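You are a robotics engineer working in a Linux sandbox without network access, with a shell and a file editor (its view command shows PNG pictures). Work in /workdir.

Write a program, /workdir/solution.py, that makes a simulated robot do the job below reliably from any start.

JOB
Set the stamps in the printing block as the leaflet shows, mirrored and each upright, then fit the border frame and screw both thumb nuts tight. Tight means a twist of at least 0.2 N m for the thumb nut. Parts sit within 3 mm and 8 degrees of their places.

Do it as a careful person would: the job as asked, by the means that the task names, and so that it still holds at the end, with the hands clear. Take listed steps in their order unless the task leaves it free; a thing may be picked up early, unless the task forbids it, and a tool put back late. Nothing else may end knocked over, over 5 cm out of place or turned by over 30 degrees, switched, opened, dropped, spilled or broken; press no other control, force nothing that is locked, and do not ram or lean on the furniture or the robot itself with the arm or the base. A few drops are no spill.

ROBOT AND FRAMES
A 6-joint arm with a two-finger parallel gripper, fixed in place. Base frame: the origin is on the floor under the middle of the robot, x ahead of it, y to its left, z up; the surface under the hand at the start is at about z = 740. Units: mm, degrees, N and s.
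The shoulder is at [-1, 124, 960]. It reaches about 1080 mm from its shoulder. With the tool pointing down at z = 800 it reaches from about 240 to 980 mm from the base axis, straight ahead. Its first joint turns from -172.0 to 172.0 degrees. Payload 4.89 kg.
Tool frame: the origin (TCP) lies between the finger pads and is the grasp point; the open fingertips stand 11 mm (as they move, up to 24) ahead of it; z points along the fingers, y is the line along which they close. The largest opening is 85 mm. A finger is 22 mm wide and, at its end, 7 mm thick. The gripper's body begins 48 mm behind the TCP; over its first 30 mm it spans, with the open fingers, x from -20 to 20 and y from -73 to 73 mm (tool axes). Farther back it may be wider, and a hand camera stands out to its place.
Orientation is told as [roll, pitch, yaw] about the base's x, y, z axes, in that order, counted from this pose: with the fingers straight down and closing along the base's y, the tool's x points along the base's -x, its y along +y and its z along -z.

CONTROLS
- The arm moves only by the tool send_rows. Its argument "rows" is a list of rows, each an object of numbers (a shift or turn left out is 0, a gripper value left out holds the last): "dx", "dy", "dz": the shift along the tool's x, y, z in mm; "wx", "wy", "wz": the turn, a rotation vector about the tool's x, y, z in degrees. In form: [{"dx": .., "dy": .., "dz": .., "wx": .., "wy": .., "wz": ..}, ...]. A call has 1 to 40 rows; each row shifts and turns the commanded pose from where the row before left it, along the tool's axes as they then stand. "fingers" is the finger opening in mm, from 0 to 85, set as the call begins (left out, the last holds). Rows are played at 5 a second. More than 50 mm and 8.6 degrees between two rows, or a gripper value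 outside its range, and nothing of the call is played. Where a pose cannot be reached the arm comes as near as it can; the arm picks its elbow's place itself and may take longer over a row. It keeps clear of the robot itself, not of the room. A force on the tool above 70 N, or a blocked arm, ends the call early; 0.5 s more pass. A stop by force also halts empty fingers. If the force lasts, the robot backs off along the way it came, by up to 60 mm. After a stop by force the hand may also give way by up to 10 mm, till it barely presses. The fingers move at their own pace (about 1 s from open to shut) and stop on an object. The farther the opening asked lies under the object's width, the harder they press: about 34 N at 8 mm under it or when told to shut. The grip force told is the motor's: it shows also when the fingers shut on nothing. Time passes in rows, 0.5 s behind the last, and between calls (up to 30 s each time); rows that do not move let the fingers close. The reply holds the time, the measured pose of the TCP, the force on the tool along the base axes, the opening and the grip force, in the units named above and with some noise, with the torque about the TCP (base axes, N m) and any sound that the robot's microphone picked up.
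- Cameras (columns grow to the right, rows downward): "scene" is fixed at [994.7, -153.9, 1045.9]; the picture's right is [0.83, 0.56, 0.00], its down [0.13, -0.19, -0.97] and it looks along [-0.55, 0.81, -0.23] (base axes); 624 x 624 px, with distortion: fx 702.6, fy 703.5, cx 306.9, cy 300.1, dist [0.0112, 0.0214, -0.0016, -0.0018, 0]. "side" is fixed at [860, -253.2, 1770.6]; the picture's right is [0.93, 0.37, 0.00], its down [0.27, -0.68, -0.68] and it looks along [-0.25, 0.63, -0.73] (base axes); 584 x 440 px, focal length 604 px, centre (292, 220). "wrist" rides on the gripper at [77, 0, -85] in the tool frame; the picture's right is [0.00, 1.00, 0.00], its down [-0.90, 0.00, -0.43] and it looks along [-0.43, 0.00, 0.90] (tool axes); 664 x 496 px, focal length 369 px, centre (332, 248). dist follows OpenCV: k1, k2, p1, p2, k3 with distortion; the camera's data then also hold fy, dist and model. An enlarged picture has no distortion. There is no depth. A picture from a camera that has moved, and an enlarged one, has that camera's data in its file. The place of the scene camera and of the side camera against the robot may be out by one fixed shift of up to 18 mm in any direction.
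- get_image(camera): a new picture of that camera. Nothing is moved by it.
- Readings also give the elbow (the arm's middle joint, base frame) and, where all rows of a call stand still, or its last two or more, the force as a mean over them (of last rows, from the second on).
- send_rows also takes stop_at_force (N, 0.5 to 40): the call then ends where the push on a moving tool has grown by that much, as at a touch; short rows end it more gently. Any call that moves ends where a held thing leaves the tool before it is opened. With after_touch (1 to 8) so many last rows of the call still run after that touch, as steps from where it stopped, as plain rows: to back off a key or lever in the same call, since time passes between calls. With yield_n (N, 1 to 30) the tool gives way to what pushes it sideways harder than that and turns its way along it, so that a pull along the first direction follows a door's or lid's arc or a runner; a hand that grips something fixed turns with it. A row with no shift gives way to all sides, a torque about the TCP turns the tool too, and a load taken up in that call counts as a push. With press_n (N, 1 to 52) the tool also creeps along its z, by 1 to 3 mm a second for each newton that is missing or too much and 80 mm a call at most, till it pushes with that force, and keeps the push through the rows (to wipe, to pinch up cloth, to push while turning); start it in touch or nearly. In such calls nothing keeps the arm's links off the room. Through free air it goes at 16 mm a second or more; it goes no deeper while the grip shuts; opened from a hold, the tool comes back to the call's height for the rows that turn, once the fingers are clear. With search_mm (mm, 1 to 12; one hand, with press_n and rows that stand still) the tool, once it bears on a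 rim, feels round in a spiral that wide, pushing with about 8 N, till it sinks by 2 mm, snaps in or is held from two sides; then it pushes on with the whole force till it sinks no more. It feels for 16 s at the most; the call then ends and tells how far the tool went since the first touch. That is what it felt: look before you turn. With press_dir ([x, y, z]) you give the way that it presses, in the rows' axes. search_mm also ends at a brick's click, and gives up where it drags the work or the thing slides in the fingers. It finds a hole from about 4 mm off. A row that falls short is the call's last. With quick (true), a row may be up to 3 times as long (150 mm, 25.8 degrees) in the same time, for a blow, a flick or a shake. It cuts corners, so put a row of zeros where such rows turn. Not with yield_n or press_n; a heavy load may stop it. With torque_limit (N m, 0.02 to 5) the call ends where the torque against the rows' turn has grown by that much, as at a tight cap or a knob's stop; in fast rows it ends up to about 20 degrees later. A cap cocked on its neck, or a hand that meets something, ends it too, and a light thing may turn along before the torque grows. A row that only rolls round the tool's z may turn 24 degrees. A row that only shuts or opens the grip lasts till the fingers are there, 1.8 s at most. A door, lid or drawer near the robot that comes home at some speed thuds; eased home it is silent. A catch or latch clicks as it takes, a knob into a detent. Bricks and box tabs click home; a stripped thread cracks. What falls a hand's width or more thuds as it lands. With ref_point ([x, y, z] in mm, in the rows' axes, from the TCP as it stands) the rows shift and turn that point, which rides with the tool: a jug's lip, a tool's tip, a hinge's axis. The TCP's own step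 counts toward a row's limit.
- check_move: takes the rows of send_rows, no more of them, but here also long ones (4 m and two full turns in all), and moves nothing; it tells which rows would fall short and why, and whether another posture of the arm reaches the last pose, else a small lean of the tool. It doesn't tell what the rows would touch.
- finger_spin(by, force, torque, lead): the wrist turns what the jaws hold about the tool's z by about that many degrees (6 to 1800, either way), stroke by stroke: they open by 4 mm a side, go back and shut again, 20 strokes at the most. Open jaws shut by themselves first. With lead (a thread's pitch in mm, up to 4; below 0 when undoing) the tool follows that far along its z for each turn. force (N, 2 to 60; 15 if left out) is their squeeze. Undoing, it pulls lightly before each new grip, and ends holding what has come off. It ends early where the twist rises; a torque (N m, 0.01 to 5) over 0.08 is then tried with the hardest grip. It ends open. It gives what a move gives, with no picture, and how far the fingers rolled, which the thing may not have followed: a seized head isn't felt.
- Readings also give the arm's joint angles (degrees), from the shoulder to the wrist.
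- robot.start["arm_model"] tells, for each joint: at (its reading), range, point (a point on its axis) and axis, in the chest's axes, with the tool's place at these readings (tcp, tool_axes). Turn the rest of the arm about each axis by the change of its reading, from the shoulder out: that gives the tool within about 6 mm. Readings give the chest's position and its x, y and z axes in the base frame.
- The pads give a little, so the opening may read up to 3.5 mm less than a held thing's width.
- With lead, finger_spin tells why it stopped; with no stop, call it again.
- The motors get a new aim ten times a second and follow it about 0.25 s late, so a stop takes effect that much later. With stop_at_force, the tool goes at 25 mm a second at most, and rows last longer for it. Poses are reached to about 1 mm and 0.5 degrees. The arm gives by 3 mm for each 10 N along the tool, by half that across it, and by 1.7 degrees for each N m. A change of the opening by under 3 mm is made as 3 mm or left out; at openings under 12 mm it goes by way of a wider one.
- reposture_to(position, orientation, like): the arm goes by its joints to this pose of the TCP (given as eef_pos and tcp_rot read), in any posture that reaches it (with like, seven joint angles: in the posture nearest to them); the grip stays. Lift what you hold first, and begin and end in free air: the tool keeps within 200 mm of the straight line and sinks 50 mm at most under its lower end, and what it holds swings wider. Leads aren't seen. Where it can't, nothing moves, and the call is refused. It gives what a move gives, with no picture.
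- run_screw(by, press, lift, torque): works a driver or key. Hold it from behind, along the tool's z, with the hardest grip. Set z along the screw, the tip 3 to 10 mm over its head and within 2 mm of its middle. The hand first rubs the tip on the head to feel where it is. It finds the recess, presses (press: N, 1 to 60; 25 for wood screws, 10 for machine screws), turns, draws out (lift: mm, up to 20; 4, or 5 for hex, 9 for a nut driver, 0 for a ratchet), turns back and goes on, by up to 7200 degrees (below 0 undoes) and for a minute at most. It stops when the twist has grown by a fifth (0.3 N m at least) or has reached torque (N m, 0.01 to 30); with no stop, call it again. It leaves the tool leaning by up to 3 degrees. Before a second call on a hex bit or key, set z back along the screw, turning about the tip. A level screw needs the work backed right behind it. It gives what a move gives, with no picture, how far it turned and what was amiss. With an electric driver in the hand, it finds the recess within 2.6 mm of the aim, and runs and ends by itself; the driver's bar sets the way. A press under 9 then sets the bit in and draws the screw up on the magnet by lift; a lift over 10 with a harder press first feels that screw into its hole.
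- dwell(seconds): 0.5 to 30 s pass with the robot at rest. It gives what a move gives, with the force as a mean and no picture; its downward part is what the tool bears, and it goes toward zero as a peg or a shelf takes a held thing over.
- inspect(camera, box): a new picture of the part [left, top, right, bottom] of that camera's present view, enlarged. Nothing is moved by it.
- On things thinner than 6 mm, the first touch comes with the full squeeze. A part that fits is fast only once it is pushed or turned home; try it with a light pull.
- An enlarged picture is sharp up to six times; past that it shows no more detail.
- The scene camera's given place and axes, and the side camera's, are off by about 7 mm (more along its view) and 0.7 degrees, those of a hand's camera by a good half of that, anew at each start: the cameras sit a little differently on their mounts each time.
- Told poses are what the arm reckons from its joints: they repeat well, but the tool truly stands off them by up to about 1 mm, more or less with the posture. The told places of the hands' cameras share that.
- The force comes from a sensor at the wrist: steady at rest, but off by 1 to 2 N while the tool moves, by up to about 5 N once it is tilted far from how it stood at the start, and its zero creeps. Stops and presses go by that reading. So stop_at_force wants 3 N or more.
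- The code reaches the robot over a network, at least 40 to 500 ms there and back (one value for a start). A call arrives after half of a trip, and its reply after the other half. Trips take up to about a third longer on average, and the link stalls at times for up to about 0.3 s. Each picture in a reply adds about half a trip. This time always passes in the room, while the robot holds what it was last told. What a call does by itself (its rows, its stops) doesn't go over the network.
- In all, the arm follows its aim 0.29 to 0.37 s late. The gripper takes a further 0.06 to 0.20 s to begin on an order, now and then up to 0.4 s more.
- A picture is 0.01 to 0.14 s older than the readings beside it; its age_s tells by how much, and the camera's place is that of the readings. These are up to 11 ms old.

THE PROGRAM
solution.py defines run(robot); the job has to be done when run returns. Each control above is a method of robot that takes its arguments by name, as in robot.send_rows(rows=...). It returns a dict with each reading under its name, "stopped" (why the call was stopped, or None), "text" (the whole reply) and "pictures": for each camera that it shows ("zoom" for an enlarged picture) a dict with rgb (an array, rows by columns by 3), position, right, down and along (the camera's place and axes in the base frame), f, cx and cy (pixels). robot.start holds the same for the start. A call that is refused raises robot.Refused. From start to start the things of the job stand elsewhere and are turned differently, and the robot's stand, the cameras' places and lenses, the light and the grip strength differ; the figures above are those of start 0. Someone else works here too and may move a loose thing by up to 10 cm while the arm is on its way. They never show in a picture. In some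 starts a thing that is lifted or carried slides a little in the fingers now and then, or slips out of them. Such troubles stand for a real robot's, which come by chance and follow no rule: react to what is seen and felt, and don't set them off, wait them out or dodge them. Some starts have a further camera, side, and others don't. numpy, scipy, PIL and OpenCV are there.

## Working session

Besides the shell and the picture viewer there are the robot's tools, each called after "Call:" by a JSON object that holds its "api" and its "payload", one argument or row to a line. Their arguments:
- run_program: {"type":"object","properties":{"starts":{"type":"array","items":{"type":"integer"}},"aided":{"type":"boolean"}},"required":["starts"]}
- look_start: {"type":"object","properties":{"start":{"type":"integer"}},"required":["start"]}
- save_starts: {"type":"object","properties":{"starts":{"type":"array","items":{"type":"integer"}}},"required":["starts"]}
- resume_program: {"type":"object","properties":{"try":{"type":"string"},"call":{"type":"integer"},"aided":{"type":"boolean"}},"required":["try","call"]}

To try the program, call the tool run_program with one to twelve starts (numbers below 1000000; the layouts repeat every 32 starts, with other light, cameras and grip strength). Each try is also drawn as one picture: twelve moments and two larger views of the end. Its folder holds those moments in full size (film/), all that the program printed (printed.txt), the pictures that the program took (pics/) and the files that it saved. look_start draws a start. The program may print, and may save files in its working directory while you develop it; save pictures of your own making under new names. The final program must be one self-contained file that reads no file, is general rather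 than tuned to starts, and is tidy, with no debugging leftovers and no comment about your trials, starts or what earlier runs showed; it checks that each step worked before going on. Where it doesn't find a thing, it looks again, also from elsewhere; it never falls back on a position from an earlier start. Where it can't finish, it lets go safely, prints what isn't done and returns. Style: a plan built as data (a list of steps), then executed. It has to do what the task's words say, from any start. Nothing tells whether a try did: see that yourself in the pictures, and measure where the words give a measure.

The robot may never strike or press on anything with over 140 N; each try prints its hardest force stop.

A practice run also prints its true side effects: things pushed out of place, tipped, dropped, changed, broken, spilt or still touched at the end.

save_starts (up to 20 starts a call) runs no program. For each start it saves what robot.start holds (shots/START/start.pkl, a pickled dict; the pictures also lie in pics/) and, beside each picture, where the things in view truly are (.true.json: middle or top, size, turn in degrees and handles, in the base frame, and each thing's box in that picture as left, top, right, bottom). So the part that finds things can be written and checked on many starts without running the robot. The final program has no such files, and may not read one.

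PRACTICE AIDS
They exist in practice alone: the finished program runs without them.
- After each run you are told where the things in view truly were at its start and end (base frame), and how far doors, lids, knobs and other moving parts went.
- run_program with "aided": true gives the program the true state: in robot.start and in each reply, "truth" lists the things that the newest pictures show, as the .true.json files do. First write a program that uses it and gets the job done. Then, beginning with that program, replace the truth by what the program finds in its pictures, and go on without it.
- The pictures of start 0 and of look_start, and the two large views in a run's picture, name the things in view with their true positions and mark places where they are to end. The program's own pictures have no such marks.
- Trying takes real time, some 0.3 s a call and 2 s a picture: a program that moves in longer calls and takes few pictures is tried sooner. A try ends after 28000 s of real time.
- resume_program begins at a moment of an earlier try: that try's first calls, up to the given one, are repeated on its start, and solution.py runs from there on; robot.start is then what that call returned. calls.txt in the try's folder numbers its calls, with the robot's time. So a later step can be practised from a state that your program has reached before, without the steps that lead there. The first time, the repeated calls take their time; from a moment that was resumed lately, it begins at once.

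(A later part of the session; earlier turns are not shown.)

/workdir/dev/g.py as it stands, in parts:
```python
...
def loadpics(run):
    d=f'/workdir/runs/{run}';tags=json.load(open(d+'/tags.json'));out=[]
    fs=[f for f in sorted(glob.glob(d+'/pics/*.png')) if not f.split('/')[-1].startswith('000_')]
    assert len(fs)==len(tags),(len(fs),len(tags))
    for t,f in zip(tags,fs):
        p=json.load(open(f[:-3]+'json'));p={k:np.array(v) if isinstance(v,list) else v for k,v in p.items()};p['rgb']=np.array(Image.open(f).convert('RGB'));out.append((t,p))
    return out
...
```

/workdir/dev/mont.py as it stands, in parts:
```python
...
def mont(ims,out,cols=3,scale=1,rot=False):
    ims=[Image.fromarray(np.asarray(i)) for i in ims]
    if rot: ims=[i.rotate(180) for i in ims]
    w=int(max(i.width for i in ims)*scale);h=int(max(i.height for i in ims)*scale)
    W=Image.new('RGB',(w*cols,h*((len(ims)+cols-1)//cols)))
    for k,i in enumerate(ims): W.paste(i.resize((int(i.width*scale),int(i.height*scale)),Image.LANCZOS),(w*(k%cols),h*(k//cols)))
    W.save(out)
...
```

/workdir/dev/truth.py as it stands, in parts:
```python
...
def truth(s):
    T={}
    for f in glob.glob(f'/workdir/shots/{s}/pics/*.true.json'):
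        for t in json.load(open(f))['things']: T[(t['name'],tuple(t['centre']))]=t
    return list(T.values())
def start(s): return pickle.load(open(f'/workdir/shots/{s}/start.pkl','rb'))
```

View /workdir/pics/v.png

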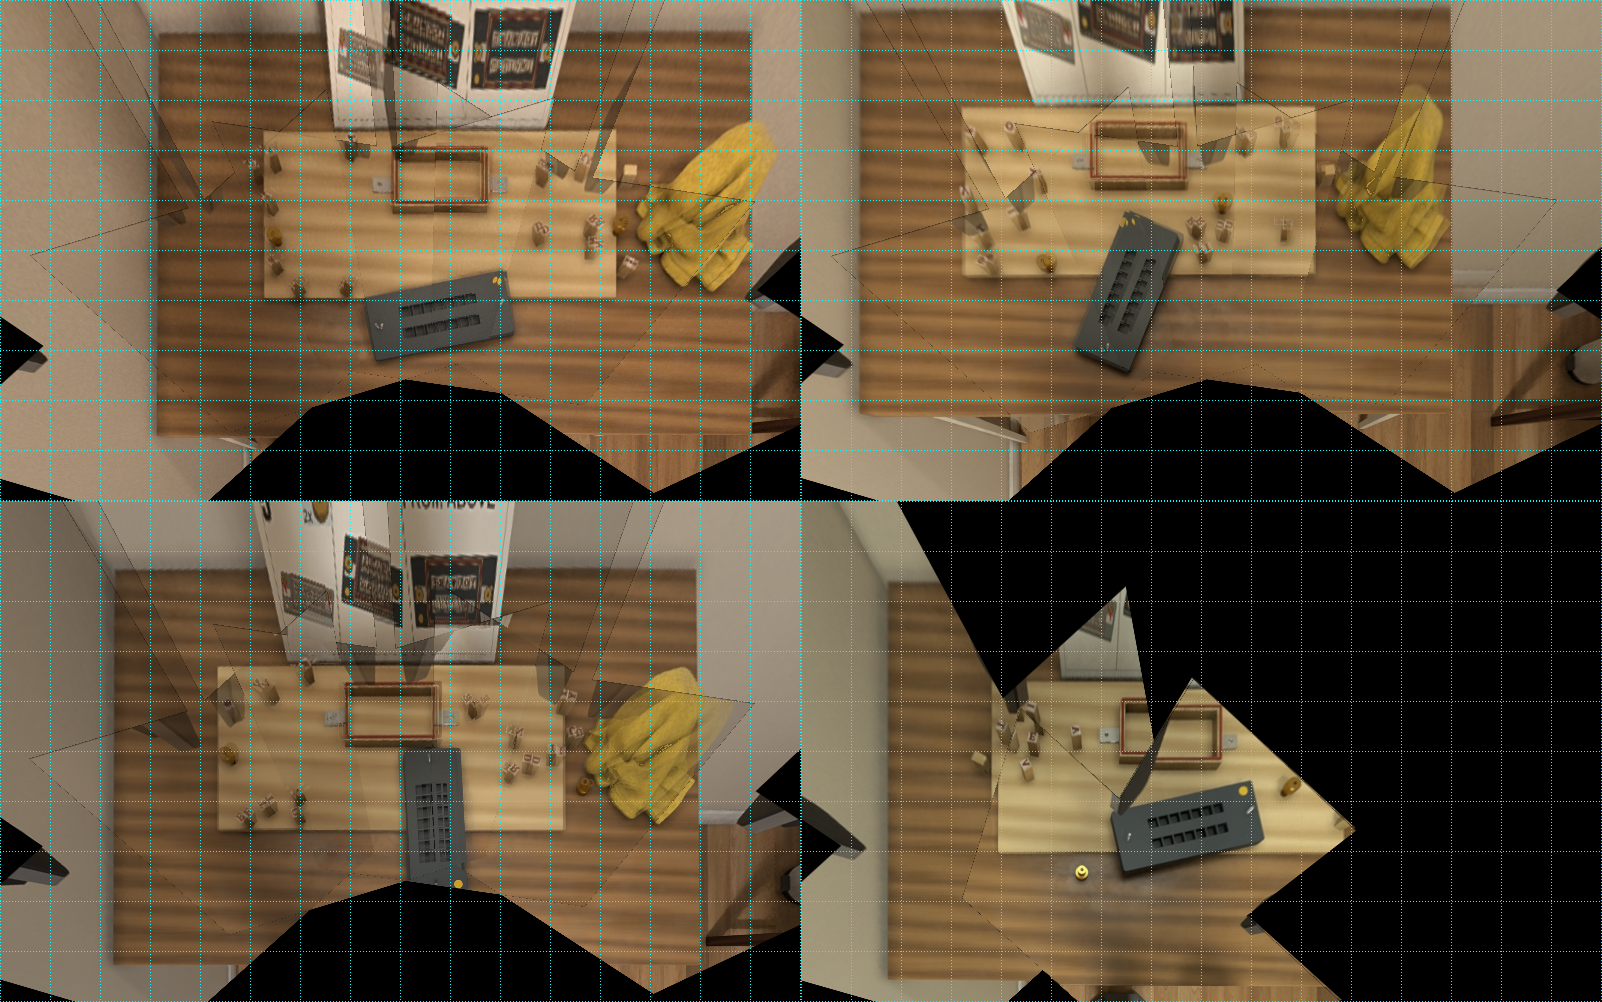

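```bash
cd /workdir; ls; ls dev runs; cat dev/lib1.py
```

```text
dev
pics
runs
shots
solution.py
start0
summ.py
dev:
cal005.npy
g.py
geo1.py
geo2.py
lib0.py
lib1.py
mont.py
truth.py

runs:
002_start1
004_start0
005_start0
006_start0
007_start0
008_start0
009_start0
010_start0
011_start1
011_start10
011_start13
011_start14
011_start19
011_start24
011_start29
011_start3
011_start31
011_start4
011_start7
011_start9
import numpy as np, pickle, math, time
from scipy.spatial.transform import Rotation as Rot
R0=np.diag([-1.,1.,-1.]); UP=np.array([0,0,1.])
def unit(v): return np.asarray(v,float)/np.linalg.norm(v)
def turn(axis,deg): return Rot.from_rotvec(unit(axis)*math.radians(deg)).as_matrix()
def rot_of(rpy): return Rot.from_euler('xyz',rpy,degrees=True).as_matrix()@R0
def tool(yaw,pitch=0): return Rot.from_euler('z',yaw,degrees=True).as_matrix()@Rot.from_euler('y',pitch,degrees=True).as_matrix()@R0
def wrap(a): return (a+180)%360-180
def swing(a,b):
    c=np.cross(a,b); s=np.linalg.norm(c)
    return np.eye(3) if s<1e-9 else Rot.from_rotvec(c/s*math.atan2(s,a@b)).as_matrix()
class Kin:
    def __init__(s,start):
        m=start['arm_model']; c=np.array(start['chest position'])
        P=np.array(m['point'])+c; A=np.array(m['axis']); T=np.array(m['tcp'])+c
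        X,Y,Z=np.array(m['tool_axes'])
        n=unit(A[1]); s.base=P[0]
        s.L=(T-P[5])@Z; W=T-s.L*Z
        s.side=(W-s.base)@n; s.back=(P[4]-W)@A[5]
        flat=lambda v:v-(v@n)*n
        s.l1=np.linalg.norm(flat(P[3]-P[1])); s.l2=np.linalg.norm(flat(P[4]-P[3]))
    def solve(s,p,R):
        z=R[:,2]; W=p-s.L*z; d=W-s.base
        az=math.atan2(d[1],d[0])-math.asin(s.side/math.hypot(d[0],d[1]))
        n=np.array([-math.sin(az),math.cos(az),0])
        a5=unit(np.cross(n,z))
        D=W+s.back*a5-s.base; D-=(D@n)*n
        q6=math.degrees(math.atan2(np.cross(a5,R[:,0])@z,a5@R[:,0]))
        return s.l1+s.l2-np.linalg.norm(D),q6,math.degrees(az),math.degrees(math.acos(n@z))
class Arm:
    def __init__(s,robot):
        s.r=robot; s.last=robot.start; s.sync(); s.log=[]; s.v=True
        s.k=Kin(robot.start) if 'arm_model' in robot.start else None
    def sync(s):
        s.p=np.array(s.last['eef_pos'],float); s.R=rot_of(s.last['tcp_rot'])
    def split(s,p,R):
        H=swing(-UP,R[:,2]).T@R@R0
        az=math.degrees(math.atan2(p[1],p[0]-60))
        return R[:,2],az+wrap(math.degrees(math.atan2(H[1,0],H[0,0]))-az)
    def rows(s,p,R,step=45,astep=8):
        z0,h0=s.split(s.p,s.R); z1,h1=s.split(p,R)
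        ang=math.hypot(h1-h0,math.degrees(math.acos(min(1,z0@z1))))
        n=max(1,math.ceil(np.linalg.norm(p-s.p)/step),math.ceil(1.05*ang/astep))
        out=[];Rk=s.R
        for i in range(1,n+1):
            Rn=swing(-UP,unit(z0+(z1-z0)*i/n))@tool(h0+(h1-h0)*i/n)
            d=Rk.T@((p-s.p)/n); w=Rot.from_matrix(Rk.T@Rn).as_rotvec(degrees=True)
            out.append(dict(zip(('dx','dy','dz','wx','wy','wz'),map(float,[*d,*w])))); Rk=Rn
        return out
    def go(s,p,R=None,step=45,astep=8,hold=0,**kw):
        p=np.array(p,float); R=s.R if R is None else R
        if s.k and s.k.solve(p,R)[0]<2: print('UNREACHABLE',p,s.k.solve(p,R)); return
        rows=s.rows(p,R,step,astep)+[{}]*hold
        while rows:
            s.last=s.r.send_rows(rows=rows[:40],**kw); rows=rows[40:]
        s.p,s.R=p,R
        s.show()
        if s.last['stopped'] or np.linalg.norm(np.array(s.last['eef_pos'])-p)>4 or Rot.from_matrix(rot_of(s.last['tcp_rot']).T@R).magnitude()>.04:
            print('SHORT',p.round(),s.last['eef_pos'],s.last['stopped']); s.sync()
        return s.last
    def show(s,tag=''):
        L=s.last
        if s.v: print(tag,'t',L['time_s'],L['eef_pos'],'e',np.round(np.array(L['eef_pos'])-s.p,1),np.round(Rot.from_matrix(rot_of(L['tcp_rot'])@s.R.T).as_rotvec(degrees=True),1),'F',L['force'],'M',L['moment'],'w',L['width'],L['grip_force'],L['stopped'] or '')
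    def pic(s,cam='wrist',box=None,tag=''):
        r=s.r.get_image(camera=cam) if box is None else s.r.inspect(camera=cam,box=[float(b) for b in box])
        r['arm']=s.last
        s.log.append((tag,r))
        if s.v: print('pic',len(s.log)-1,tag)
        return list(r['pictures'].values())[0]
    def save(s): pickle.dump(s.log,open('log.pkl','wb'))
    def look(s,x,yaw,dist=130,pitch=0,**kw):
        R=tool(yaw,pitch); cam=np.array(x,float)-dist*(R@np.array([-0.43,0,0.903]))
        return s.go(cam-R@np.array([77,0,-85.]),R,hold=3,**kw)
def zbox(pic,x,zoom):
    d=np.array(x)-pic['position']; u=pic['cx']+pic['f']*(d@pic['right'])/(d@pic['along']); v=pic['cy']+pic['f']*(d@pic['down'])/(d@pic['along'])
    h,w=pic['rgb'].shape[:2]
    a,b=w/zoom/2,h/zoom/2
    u=min(max(u,a),w-a);v=min(max(v,b),h-b)
    return [u-a,v-b,u+a,v+b]
def servo(a,p,R,tol=.25,n=5):
    a.go(p,R,hold=1)
    for i in range(n):
        e=p-np.array(a.last['eef_pos']); w=Rot.from_matrix(rot_of(a.last['tcp_rot']).T@R).as_rotvec(degrees=True)
        if np.linalg.norm(e[:2])<tol and np.linalg.norm(w)<.3: break
        a.last=a.r.send_rows(rows=[dict(zip(('dx','dy','dz','wx','wy','wz'),map(float,[*(R.T@e),*w]))),{}]); a.show('servo')

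def lean(heading,towards,deg):
    t=math.radians(towards); return turn([math.sin(t),-math.cos(t),0],deg)@tool(heading)
def polar(r,az,z): return np.array([60+r*math.cos(math.radians(az)),r*math.sin(math.radians(az)),z])
```

```bash
cd /workdir; cat solution.py | tail -80; cat dev/g.py dev/mont.py dev/truth.py; cat dev/geo2.py
```

```text
        n=np.array([-math.sin(az),math.cos(az),0])
        a5=unit(np.cross(n,z))
        D=W+s.back*a5-s.base; D-=(D@n)*n
        q6=math.degrees(math.atan2(np.cross(a5,R[:,0])@z,a5@R[:,0]))
        return s.l1+s.l2-np.linalg.norm(D),q6,math.degrees(az),math.degrees(math.acos(n@z))
class Arm:
    def __init__(s,robot):
        s.r=robot; s.last=robot.start; s.sync(); s.log=[]; s.v=True
        s.k=Kin(robot.start) if 'arm_model' in robot.start else None
    def sync(s):
        s.p=np.array(s.last['eef_pos'],float); s.R=rot_of(s.last['tcp_rot'])
    def split(s,p,R):
        H=swing(-UP,R[:,2]).T@R@R0
        az=math.degrees(math.atan2(p[1],p[0]-60))
        return R[:,2],az+wrap(math.degrees(math.atan2(H[1,0],H[0,0]))-az)
    def rows(s,p,R,step=45,astep=8):
        z0,h0=s.split(s.p,s.R); z1,h1=s.split(p,R)
        ang=math.hypot(h1-h0,math.degrees(math.acos(min(1,z0@z1))))
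        n=max(1,math.ceil(np.linalg.norm(p-s.p)/step),math.ceil(1.05*ang/astep))
        out=[];Rk=s.R
        for i in range(1,n+1):
            Rn=swing(-UP,unit(z0+(z1-z0)*i/n))@tool(h0+(h1-h0)*i/n)
            d=Rk.T@((p-s.p)/n); w=Rot.from_matrix(Rk.T@Rn).as_rotvec(degrees=True)
            out.append(dict(zip(('dx','dy','dz','wx','wy','wz'),map(float,[*d,*w])))); Rk=Rn
        return out
    def go(s,p,R=None,step=45,astep=8,hold=0,**kw):
        p=np.array(p,float); R=s.R if R is None else R
        if s.k and s.k.solve(p,R)[0]<2: print('UNREACHABLE',p,s.k.solve(p,R)); return
        rows=s.rows(p,R,step,astep)+[{}]*hold
        while rows:
            s.last=s.r.send_rows(rows=rows[:40],**kw); rows=rows[40:]
        s.p,s.R=p,R
        s.show()
        if s.last['stopped'] or np.linalg.norm(np.array(s.last['eef_pos'])-p)>4 or Rot.from_matrix(rot_of(s.last['tcp_rot']).T@R).magnitude()>.04:
            print('SHORT',p.round(),s.last['eef_pos'],s.last['stopped']); s.sync()
        return s.last
    def show(s,tag=''):
        L=s.last
        if s.v: print(tag,'t',L['time_s'],L['eef_pos'],'e',np.round(np.array(L['eef_pos'])-s.p,1),np.round(Rot.from_matrix(rot_of(L['tcp_rot'])@s.R.T).as_rotvec(degrees=True),1),'F',L['force'],'M',L['moment'],'w',L['width'],L['grip_force'],L['stopped'] or '')
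    def pic(s,cam='wrist',box=None,tag=''):
        r=s.r.get_image(camera=cam) if box is None else s.r.inspect(camera=cam,box=[float(b) for b in box])
        r['arm']=s.last
        s.log.append((tag,r))
        if s.v: print('pic',len(s.log)-1,tag)
        return list(r['pictures'].values())[0]
    def save(s): pickle.dump(s.log,open('log.pkl','wb'))
    def look(s,x,yaw,dist=130,pitch=0,**kw):
        R=tool(yaw,pitch); cam=np.array(x,float)-dist*(R@np.array([-0.43,0,0.903]))
        return s.go(cam-R@np.array([77,0,-85.]),R,hold=3,**kw)
def zbox(pic,x,zoom):
    d=np.array(x)-pic['position']; u=pic['cx']+pic['f']*(d@pic['right'])/(d@pic['along']); v=pic['cy']+pic['f']*(d@pic['down'])/(d@pic['along'])
    h,w=pic['rgb'].shape[:2]
    a,b=w/zoom/2,h/zoom/2
    u=min(max(u,a),w-a);v=min(max(v,b),h-b)
    return [u-a,v-b,u+a,v+b]
def servo(a,p,R,tol=.25,n=5):
    a.go(p,R,hold=1)
    for i in range(n):
        e=p-np.array(a.last['eef_pos']); w=Rot.from_matrix(rot_of(a.last['tcp_rot']).T@R).as_rotvec(degrees=True)
        if np.linalg.norm(e[:2])<tol and np.linalg.norm(w)<.3: break
        a.last=a.r.send_rows(rows=[dict(zip(('dx','dy','dz','wx','wy','wz'),map(float,[*(R.T@e),*w]))),{}]); a.show('servo')

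def lean(heading,towards,deg):
    t=math.radians(towards); return turn([math.sin(t),-math.cos(t),0],deg)@tool(heading)
def polar(r,az,z): return np.array([60+r*math.cos(math.radians(az)),r*math.sin(math.radians(az)),z])
import json
def run(robot):
    a=Arm(robot); a.v=False
    B=np.array([t for t in robot.start['truth'] if 'block' in t['name']][0]['centre'],float)
    for az in (12,37,62,87):
        a.go(polar(480,az,1040),lean(az,az,18),hold=2); a.pic(tag='coarse')
    az=math.degrees(math.atan2(B[1],B[0]-60))
    for h,t,d,dist in ((110,90,22,250),(0,0,0,300),(0,0,25,260),(-110,-90,22,250),(-60,0,0,230),(60,0,0,230)):
        R=lean(az+h,az+t,d); cam=B-dist*(R@unit([-0.36,0,0.93]))
        a.go(cam-R@[77,0,-85.],R,hold=3); p=a.pic(tag='cal'); a.pic(box=zbox(p,B,2.4),tag='calz')
    for r,z,l,azs in ((560,960,0,(86,64,42,20)),(690,960,0,(14,32,50,68,86)),(770,970,12,(86,71,56,41,26,11))):
        for az in azs:
            a.go(polar(r,az,z),lean(az,az,l),hold=3)
            a.pic(box=(0,0,443,331),tag='fine'); a.pic(box=(221,0,664,331),tag='fine')
    json.dump([t for t,r in a.log],open('tags.json','w'))
import pickle,numpy as np,cv2
from lib1 import *
from mont import mont
C0=np.array([-1.2,-2.5,11.1,.14,.16,-.1])
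def load(run): return [(t,list(r['pictures'].values())[0]) for t,r in pickle.load(open(f'/workdir/runs/{run}/log.pkl','rb'))]
def cam(p,c=C0):
    A=np.array([p['right'],p['down'],p['along']]).T
    return A@Rot.from_rotvec(c[3:6],degrees=True).as_matrix(),p['position']+A@c[:3]
def proj(p,X,c=C0):
    Rc,pc=cam(p,c);q=(X-pc)@Rc
    return q[...,:2]/q[...,2:]*p['f']+[p['cx']-.5,p['cy']-.5]
def ortho(p,o,R,hx,hy,res,c=C0,grid=0):
    xs=np.arange(-hx,hx+1e-6,res);ys=np.arange(hy,-hy-1e-6,-res)
    X=np.array(o)+xs[None,:,None]*R[:,0]+ys[:,None,None]*R[:,1]
    u=proj(p,X,c).astype(np.float32);I=cv2.remap(p['rgb'],u[...,0],u[...,1],cv2.INTER_LINEAR)
    if grid:
        I[np.abs(ys/grid-np.round(ys/grid))<res/grid/2,::3]=(0,255,255);I[::3,np.abs(xs/grid-np.round(xs/grid))<res/grid/2]=(0,255,255)
    return I
import json,glob
from PIL import Image
def loadpics(run):
    d=f'/workdir/runs/{run}';tags=json.load(open(d+'/tags.json'));out=[]
    fs=[f for f in sorted(glob.glob(d+'/pics/*.png')) if not f.split('/')[-1].startswith('000_')]
    assert len(fs)==len(tags),(len(fs),len(tags))
    for t,f in zip(tags,fs):
        p=json.load(open(f[:-3]+'json'));p={k:np.array(v) if isinstance(v,list) else v for k,v in p.items()};p['rgb']=np.array(Image.open(f).convert('RGB'));out.append((t,p))
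    return out
SURV=[1,3,4,7,9,10,13,14,19,24,29,31]
import pickle,sys,numpy as np
from PIL import Image
def mont(ims,out,cols=3,scale=1,rot=False):
    ims=[Image.fromarray(np.asarray(i)) for i in ims]
    if rot: ims=[i.rotate(180) for i in ims]
    w=int(max(i.width for i in ims)*scale);h=int(max(i.height for i in ims)*scale)
    W=Image.new('RGB',(w*cols,h*((len(ims)+cols-1)//cols)))
    for k,i in enumerate(ims): W.paste(i.resize((int(i.width*scale),int(i.height*scale)),Image.LANCZOS),(w*(k%cols),h*(k//cols)))
    W.save(out)
if __name__=='__main__':
    L=pickle.load(open(sys.argv[1]+'/log.pkl','rb'))
    idx=eval(sys.argv[2])
    mont([list(L[i][1]['pictures'].values())[0]['rgb'] for i in idx],'pics/v.png',int(sys.argv[3]),float(sys.argv[4]),len(sys.argv)>5)
import json,glob,pickle
def truth(s):
    T={}
    for f in glob.glob(f'/workdir/shots/{s}/pics/*.true.json'):
        for t in json.load(open(f))['things']: T[(t['name'],tuple(t['centre']))]=t
    return list(T.values())
def start(s): return pickle.load(open(f'/workdir/shots/{s}/start.pkl','rb'))
exec(open('geo1.py').read().split("for rng in")[0])
x=np.load('cal005.npy')
poses=sorted({tuple(p['position'].round(0)) for p in P})
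grp=[];ids=[]
for p in P:
    for k,g in enumerate(grp):
        if np.linalg.norm(g-p['position'])<2: ids.append(k);break
    else: ids.append(len(grp));grp.append(p['position'])
def proj2(p,X,y,k):
    c=y[6:14];A=np.array([p['right'],p['down'],p['along']]).T
    e=y[24+6*k:30+6*k]
    Rc=A@Rot.from_rotvec(c[3:6]+e[3:],degrees=True).as_matrix(); pc=p['position']+A@c[:3]+e[:3]
    q=(X-pc)@Rc; q=q[:,:2]/q[:,2:]
    if p['f']<400: q=q*(1+y[23]*(q*q).sum(1)[:,None])
    return q*p['f']*(1+y[22]/100)+[p['cx']+c[6],p['cy']+c[7]]
y=np.r_[x,0,0,np.zeros(6*len(grp))]
for rng in(.8,.5,.5):
    obs=[];X,N,K=world(y[:22])
    for p,kk in zip(P,ids):
        I=p['rgb'].astype(float).mean(2);u=proj2(p,X,y,kk);t=proj2(p,X+.1*np.cross(UP,N),y,kk)-u;nn=proj2(p,X+.1*N,y,kk)-u
        n=np.c_[t[:,1],-t[:,0]];n/=np.linalg.norm(n,axis=1)[:,None];n*=np.sign((n*nn).sum(1))[:,None];sc=(n*nn).sum(1)*10
        face=((p['position']-X)*N).sum(1)>0
        ok=(u>8).all(1)&(u<[656,488]).all(1)&~((K==2)&face)
        if p['f']<400: ok&=(u[:,1]<320)&(K>0)
        if not ok.any(): continue
        W=max(3,rng*np.median(sc[ok]));s=np.linspace(-W,W,41);q=u[:,None]+s[None,:,None]*n[:,None]
        I=cv2.GaussianBlur(I,(0,0),1)
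        pr=map_coordinates(I,[q[...,1],q[...,0]],order=1);g=np.gradient(pr,axis=1);k=g[:,1:-1].argmax(1)+1;i=np.arange(len(k))
        a,b,c=g[i,k-1],g[i,k],g[i,k+1];off=s[k]+np.clip(.5*(a-c)/(a-2*b+c-1e-9),-1,1)*(s[1]-s[0])
        ok&=(b/(s[1]-s[0])>1.5)&(k>1)&(k<39)
        obs.append((p,np.nonzero(ok)[0],(u+off[:,None]*n)[ok],n[ok],sc[ok],kk,face[ok]))
    def res(y,split=False):
        X=world(y[:22])[0]
        o=[((proj2(p,X[i],y,kk)-m)*n).sum(1)/sc for p,i,m,n,sc,kk,f in obs]
        return o if split else np.r_[np.concatenate(o)/.08,(y[12:14]+.5)*10,(y[24:].reshape(-1,6)/[.3,.3,.3,.04,.04,.04]).ravel(),(y[20:22]-[140,60])*100]
    y=least_squares(res,y,loss='soft_l1').x
print(y[:24].round(3).tolist());print(y[24:].reshape(-1,6).round(2))
o=res(y,True);print([round(float(np.median(abs(a))),2) for a in o if len(a)])
kk=np.concatenate([K[b[1]] for b in obs]);ff=np.concatenate([b[6] for b in obs]);o=np.concatenate(o);zz=np.concatenate([[b[0]['f']>400]*len(b[1]) for b in obs])
for k in range(3):
  for f in(0,1):
    for z in (0,1):
      m=(kk==k)&(ff==f)&(zz==z)
      if m.any():print(k,f,z,m.sum(),np.median(o[m]).round(3),np.median(abs(o[m]-np.median(o[m]))).round(3))
```

```bash
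cd /workdir; cat dev/geo1.py; python3 - <<'E'
import sys; sys.path.insert(0,'dev')
from truth import *
import json
for t in truth(4): print(t)
s=start(4); print(s.keys()); print({k:{a:(b if a!='rgb' else b.shape) for a,b in v.items()} for k,v in s['pictures'].items()})
E
ls runs/011_start4; cat runs/011_start4/printed.txt | head -30
```

```text
import pickle,numpy as np,cv2
from lib1 import *
from truth import *
from scipy.optimize import least_squares
from scipy.ndimage import map_coordinates,gaussian_filter1d
L=pickle.load(open('../runs/005_start0/log.pkl','rb'))
P=[list(r['pictures'].values())[0] for t,r in L if t.startswith('block')]
def proj(p,X,c):
    A=np.array([p['right'],p['down'],p['along']]).T
    Rc=A@Rot.from_rotvec(c[3:6],degrees=True).as_matrix(); pc=p['position']+A@c[:3]
    q=(X-pc)@Rc
    return q[:,:2]/q[:,2:]*p['f']+[p['cx']+c[6],p['cy']+c[7]]
def seg(a,b,n,t0=.15):
    t=np.linspace(t0,1-t0,n)[:,None]; return np.array(a)*(1-t)+np.array(b)*t
def model(g):
    pitch,size,row,dx,dy,dr,hl,hw=g
    X=[];N=[];K=[]
    def add(x,n,k): X.append(x);N.append(np.broadcast_to(n,x.shape));K.extend([k]*len(x))
    for i in range(7):
        for j in(-1,1):
            c=np.array([(i-3)*pitch,j*row,0]);h=size/2
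            for n in([1,0,0],[-1,0,0],[0,1,0],[0,-1,0]):
                n=np.array(n,float);t=np.cross(UP,n); add(seg(c+h*n-h*t,c+h*n+h*t,4),n,0)
    a=np.linspace(0,2*np.pi,32,endpoint=False);n=np.c_[np.cos(a),np.sin(a),0*a]
    add(np.array([dx,dy,0])+dr*n,-n,1)
    for n,h,w in(([1,0,0],hl,hw),([-1,0,0],hl,hw),([0,1,0],hw,hl),([0,-1,0],hw,hl)):
        n=np.array(n,float);t=np.cross(UP,n); add(seg(h*n-w*t,h*n+w*t,30,.08),n,2)
    return np.vstack(X),np.vstack(N),np.array(K)
def world(x):
    X,N,K=model(x[14:]);R=Rot.from_euler('zyx',x[3:6],degrees=True).as_matrix()
    return X@R.T+x[:3],N@R.T,K
x=np.array([496,525,760,-45,0,0, 0,0,0,0,0,0,0,0, 21,19,19,-120,-40,8,140,60.])
P+=[list(r['pictures'].values())[0] for t,r in pickle.load(open('../runs/007_start0/log.pkl','rb')) if t.startswith('block')]
x=np.array([496.8,525,762,-45,0,0, -1.2,-2.2,0,.2,.1,-.1,-.5,-.5, 21.5,19.5,20,-119,-42,8.2,140,60.])
for rng in(1.5,1.2,.8,.6,.6):
    obs=[]
    X,N,K=world(x)
    for p in P:
        I=p['rgb'].astype(float).mean(2);u=proj(p,X,x[6:14]);t=proj(p,X+.1*np.cross(UP,N),x[6:14])-u;nn=proj(p,X+.1*N,x[6:14])-u
        n=np.c_[t[:,1],-t[:,0]];n/=np.linalg.norm(n,axis=1)[:,None];n*=np.sign((n*nn).sum(1))[:,None]
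        sc=(n*nn).sum(1)*10
        ok=(u>8).all(1)&(u<[656,488]).all(1)&~((K==2)&(((p['position']-X)*N).sum(1)>0))
        if p['f']<400: ok&=(u[:,1]<320)&(K>0)
        if not ok.any(): continue
        W=max(3,rng*np.median(sc[ok]));s=np.linspace(-W,W,41)
        q=u[:,None]+s[None,:,None]*n[:,None]
        I=cv2.GaussianBlur(I,(0,0),1)
        pr=map_coordinates(I,[q[...,1],q[...,0]],order=1);g=np.gradient(pr,axis=1);k=g[:,1:-1].argmax(1)+1;i=np.arange(len(k))
        a,b,c=g[i,k-1],g[i,k],g[i,k+1];off=s[k]+np.clip(.5*(a-c)/(a-2*b+c-1e-9),-1,1)*(s[1]-s[0])
        ok&=(b/(s[1]-s[0])>1.5)&(k>1)&(k<39)
        obs.append((p,np.nonzero(ok)[0],(u+off[:,None]*n)[ok],n[ok],sc[ok]))
    def res(y,split=False):
        X=world(y)[0]
        o=[((proj(p,X[i],y[6:14])-m)*n).sum(1)/sc for p,i,m,n,sc in obs]
        return o if split else np.r_[np.concatenate(o),y[6:9]*.01,(y[12:14]+.5)*.3]
    x=least_squares(res,x,loss='soft_l1',f_scale=.1).x
print(x.round(2).tolist())
print([(len(o),round(float(np.median(abs(o))),2)) for o in res(x,True) if len(o)])
np.save('cal005.npy',x)
{'name': 'printing block', 'centre': [476.0, 367.0, 759.0], 'size': [280.0, 120.0, 26.0], 'yaw': -150.0, 'tilt': 2, 'foot_top_z': [739.0, 778.0], 'box': [166, 330, 379, 384]}
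{'name': 'letter y stamp', 'centre': [843.0, 378.0, 761.0], 'size': [18.0, 18.0, 26.0], 'yaw': -28.0, 'tilt': 0, 'foot_top_z': [748.0, 773.0], 'box': [538, 410, 565, 440]}
{'name': 'letter o stamp', 'centre': [351.0, 577.0, 761.0], 'size': [18.0, 18.0, 26.0], 'yaw': -58.0, 'tilt': 0, 'foot_top_z': [748.0, 773.0], 'box': [281, 280, 293, 297]}
{'name': 'letter u stamp', 'centre': [652.0, 334.0, 761.0], 'size': [18.0, 18.0, 26.0], 'yaw': -119.0, 'tilt': 0, 'foot_top_z': [748.0, 773.0], 'box': [368, 383, 390, 410]}
{'name': 'flower stamp', 'centre': [422.0, 636.0, 761.0], 'size': [18.0, 18.0, 26.0], 'yaw': 141.0, 'tilt': 0, 'foot_top_z': [748.0, 773.0], 'box': [333, 277, 346, 294]}
{'name': 'letter a stamp', 'centre': [500.0, 712.0, 761.0], 'size': [18.0, 18.0, 26.0], 'yaw': 123.0, 'tilt': 0, 'foot_top_z': [748.0, 773.0], 'box': [392, 273, 405, 288]}
{'name': 'letter r stamp', 'centre': [778.0, 222.0, 753.0], 'size': [18.0, 18.0, 26.0], 'yaw': 137.0, 'tilt': 0, 'foot_top_z': [740.0, 765.0], 'box': [430, 472, 456, 506]}
{'name': 'letter e stamp', 'centre': [748.0, 395.0, 761.0], 'size': [18.0, 18.0, 26.0], 'yaw': 173.0, 'tilt': 0, 'foot_top_z': [748.0, 773.0], 'box': [462, 382, 484, 410]}
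{'name': 'letter i stamp', 'centre': [747.0, 313.0, 761.0], 'size': [18.0, 18.0, 26.0], 'yaw': -42.0, 'tilt': 0, 'foot_top_z': [748.0, 773.0], 'box': [436, 414, 459, 442]}
{'name': 'letter n stamp', 'centre': [706.0, 253.0, 761.0], 'size': [18.0, 18.0, 26.0], 'yaw': -63.0, 'tilt': 0, 'foot_top_z': [748.0, 773.0], 'box': [381, 429, 399, 458]}
{'name': 'letter v stamp', 'centre': [256.0, 728.0, 753.0], 'size': [18.0, 18.0, 26.0], 'yaw': 163.0, 'tilt': 0, 'foot_top_z': [740.0, 765.0], 'box': [284, 253, 297, 265]}
{'name': 'letter i stamp', 'centre': [326.0, 657.0, 761.0], 'size': [18.0, 18.0, 26.0], 'yaw': -41.0, 'tilt': 0, 'foot_top_z': [748.0, 773.0], 'box': [294, 265, 306, 281]}
{'name': 'letter t stamp', 'centre': [247.0, 660.0, 761.0], 'size': [18.0, 18.0, 26.0], 'yaw': 138.0, 'tilt': 0, 'foot_top_z': [748.0, 773.0], 'box': [261, 258, 273, 273]}
{'name': 'letter e stamp', 'centre': [439.0, 804.0, 761.0], 'size': [18.0, 18.0, 26.0], 'yaw': -79.0, 'tilt': 0, 'foot_top_z': [748.0, 773.0], 'box': [384, 254, 396, 269]}
{'name': 'letter d stamp', 'centre': [799.0, 324.0, 761.0], 'size': [18.0, 18.0, 26.0], 'yaw': -1.0, 'tilt': 0, 'foot_top_z': [748.0, 773.0], 'box': [485, 422, 509, 453]}
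{'name': 'border frame', 'centre': [602.0, 560.0, 756.0], 'size': [266.0, 112.0, 16.0], 'yaw': -45.0, 'tilt': 0, 'foot_top_z': [748.0, 764.0], 'box': [364, 295, 479, 371]}
dict_keys(['stopped', 'text', 'time_s', 'eef_pos', 'tcp_rot', 'force', 'moment', 'width', 'grip_force', 'joint angles', 'elbow', 'chest position', 'chest axes', 'pictures', 'arm_model'])
{'scene': {'position': array([ 945.3, -261.7, 1163.6]), 'right': array([0.8361, 0.5486, 0.    ]), 'down': array([ 0.2044, -0.3116, -0.928 ]), 'along': array([-0.5091,  0.7759, -0.3727]), 'f': 637.5, 'cx': 306.9, 'cy': 300.1, 'fy': 638.3, 'dist': array([ 0.0112,  0.0214, -0.0016, -0.0018,  0.    ]), 'model': 'radial', 'age_s': 0.033, 'rgb': (624, 624, 3)}, 'wrist': {'position': array([ 341.1,  266.6, 1154.2]), 'right': array([-3.e-04,  1.e+00,  0.e+00]), 'down': array([9.027e-01, 2.000e-04, 4.303e-01]), 'along': array([ 4.303e-01,  1.000e-04, -9.027e-01]), 'f': 369.1, 'cx': 332.0, 'cy': 248.0, 'age_s': 0.037, 'rgb': (496, 664, 3)}, 'side': {'position': array([ -94. ,  491.2, 1582.8]), 'right': array([-0.084 , -0.9965,  0.    ]), 'down': array([-0.7981,  0.0673, -0.5988]), 'along': array([ 0.5967, -0.0503, -0.8009]), 'f': 474.4, 'cx': 292.0, 'cy': 220.0, 'age_s': 0.035, 'rgb': (440, 584, 3)}}
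calls.txt
film
film.png
pics
printed.txt
solution.py
tags.json
```

```bash
cd /workdir/dev; python3 - <<'E'
from g import *
ims=[]
for s in (4,13,24):
    P=loadpics(f'011_start{s}')
    ims+=[p['rgb'] for t,p in P if t=='coarse']
mont(ims,'../pics/v.png',4,0.7,True)
E
```

```text
(no output)
```

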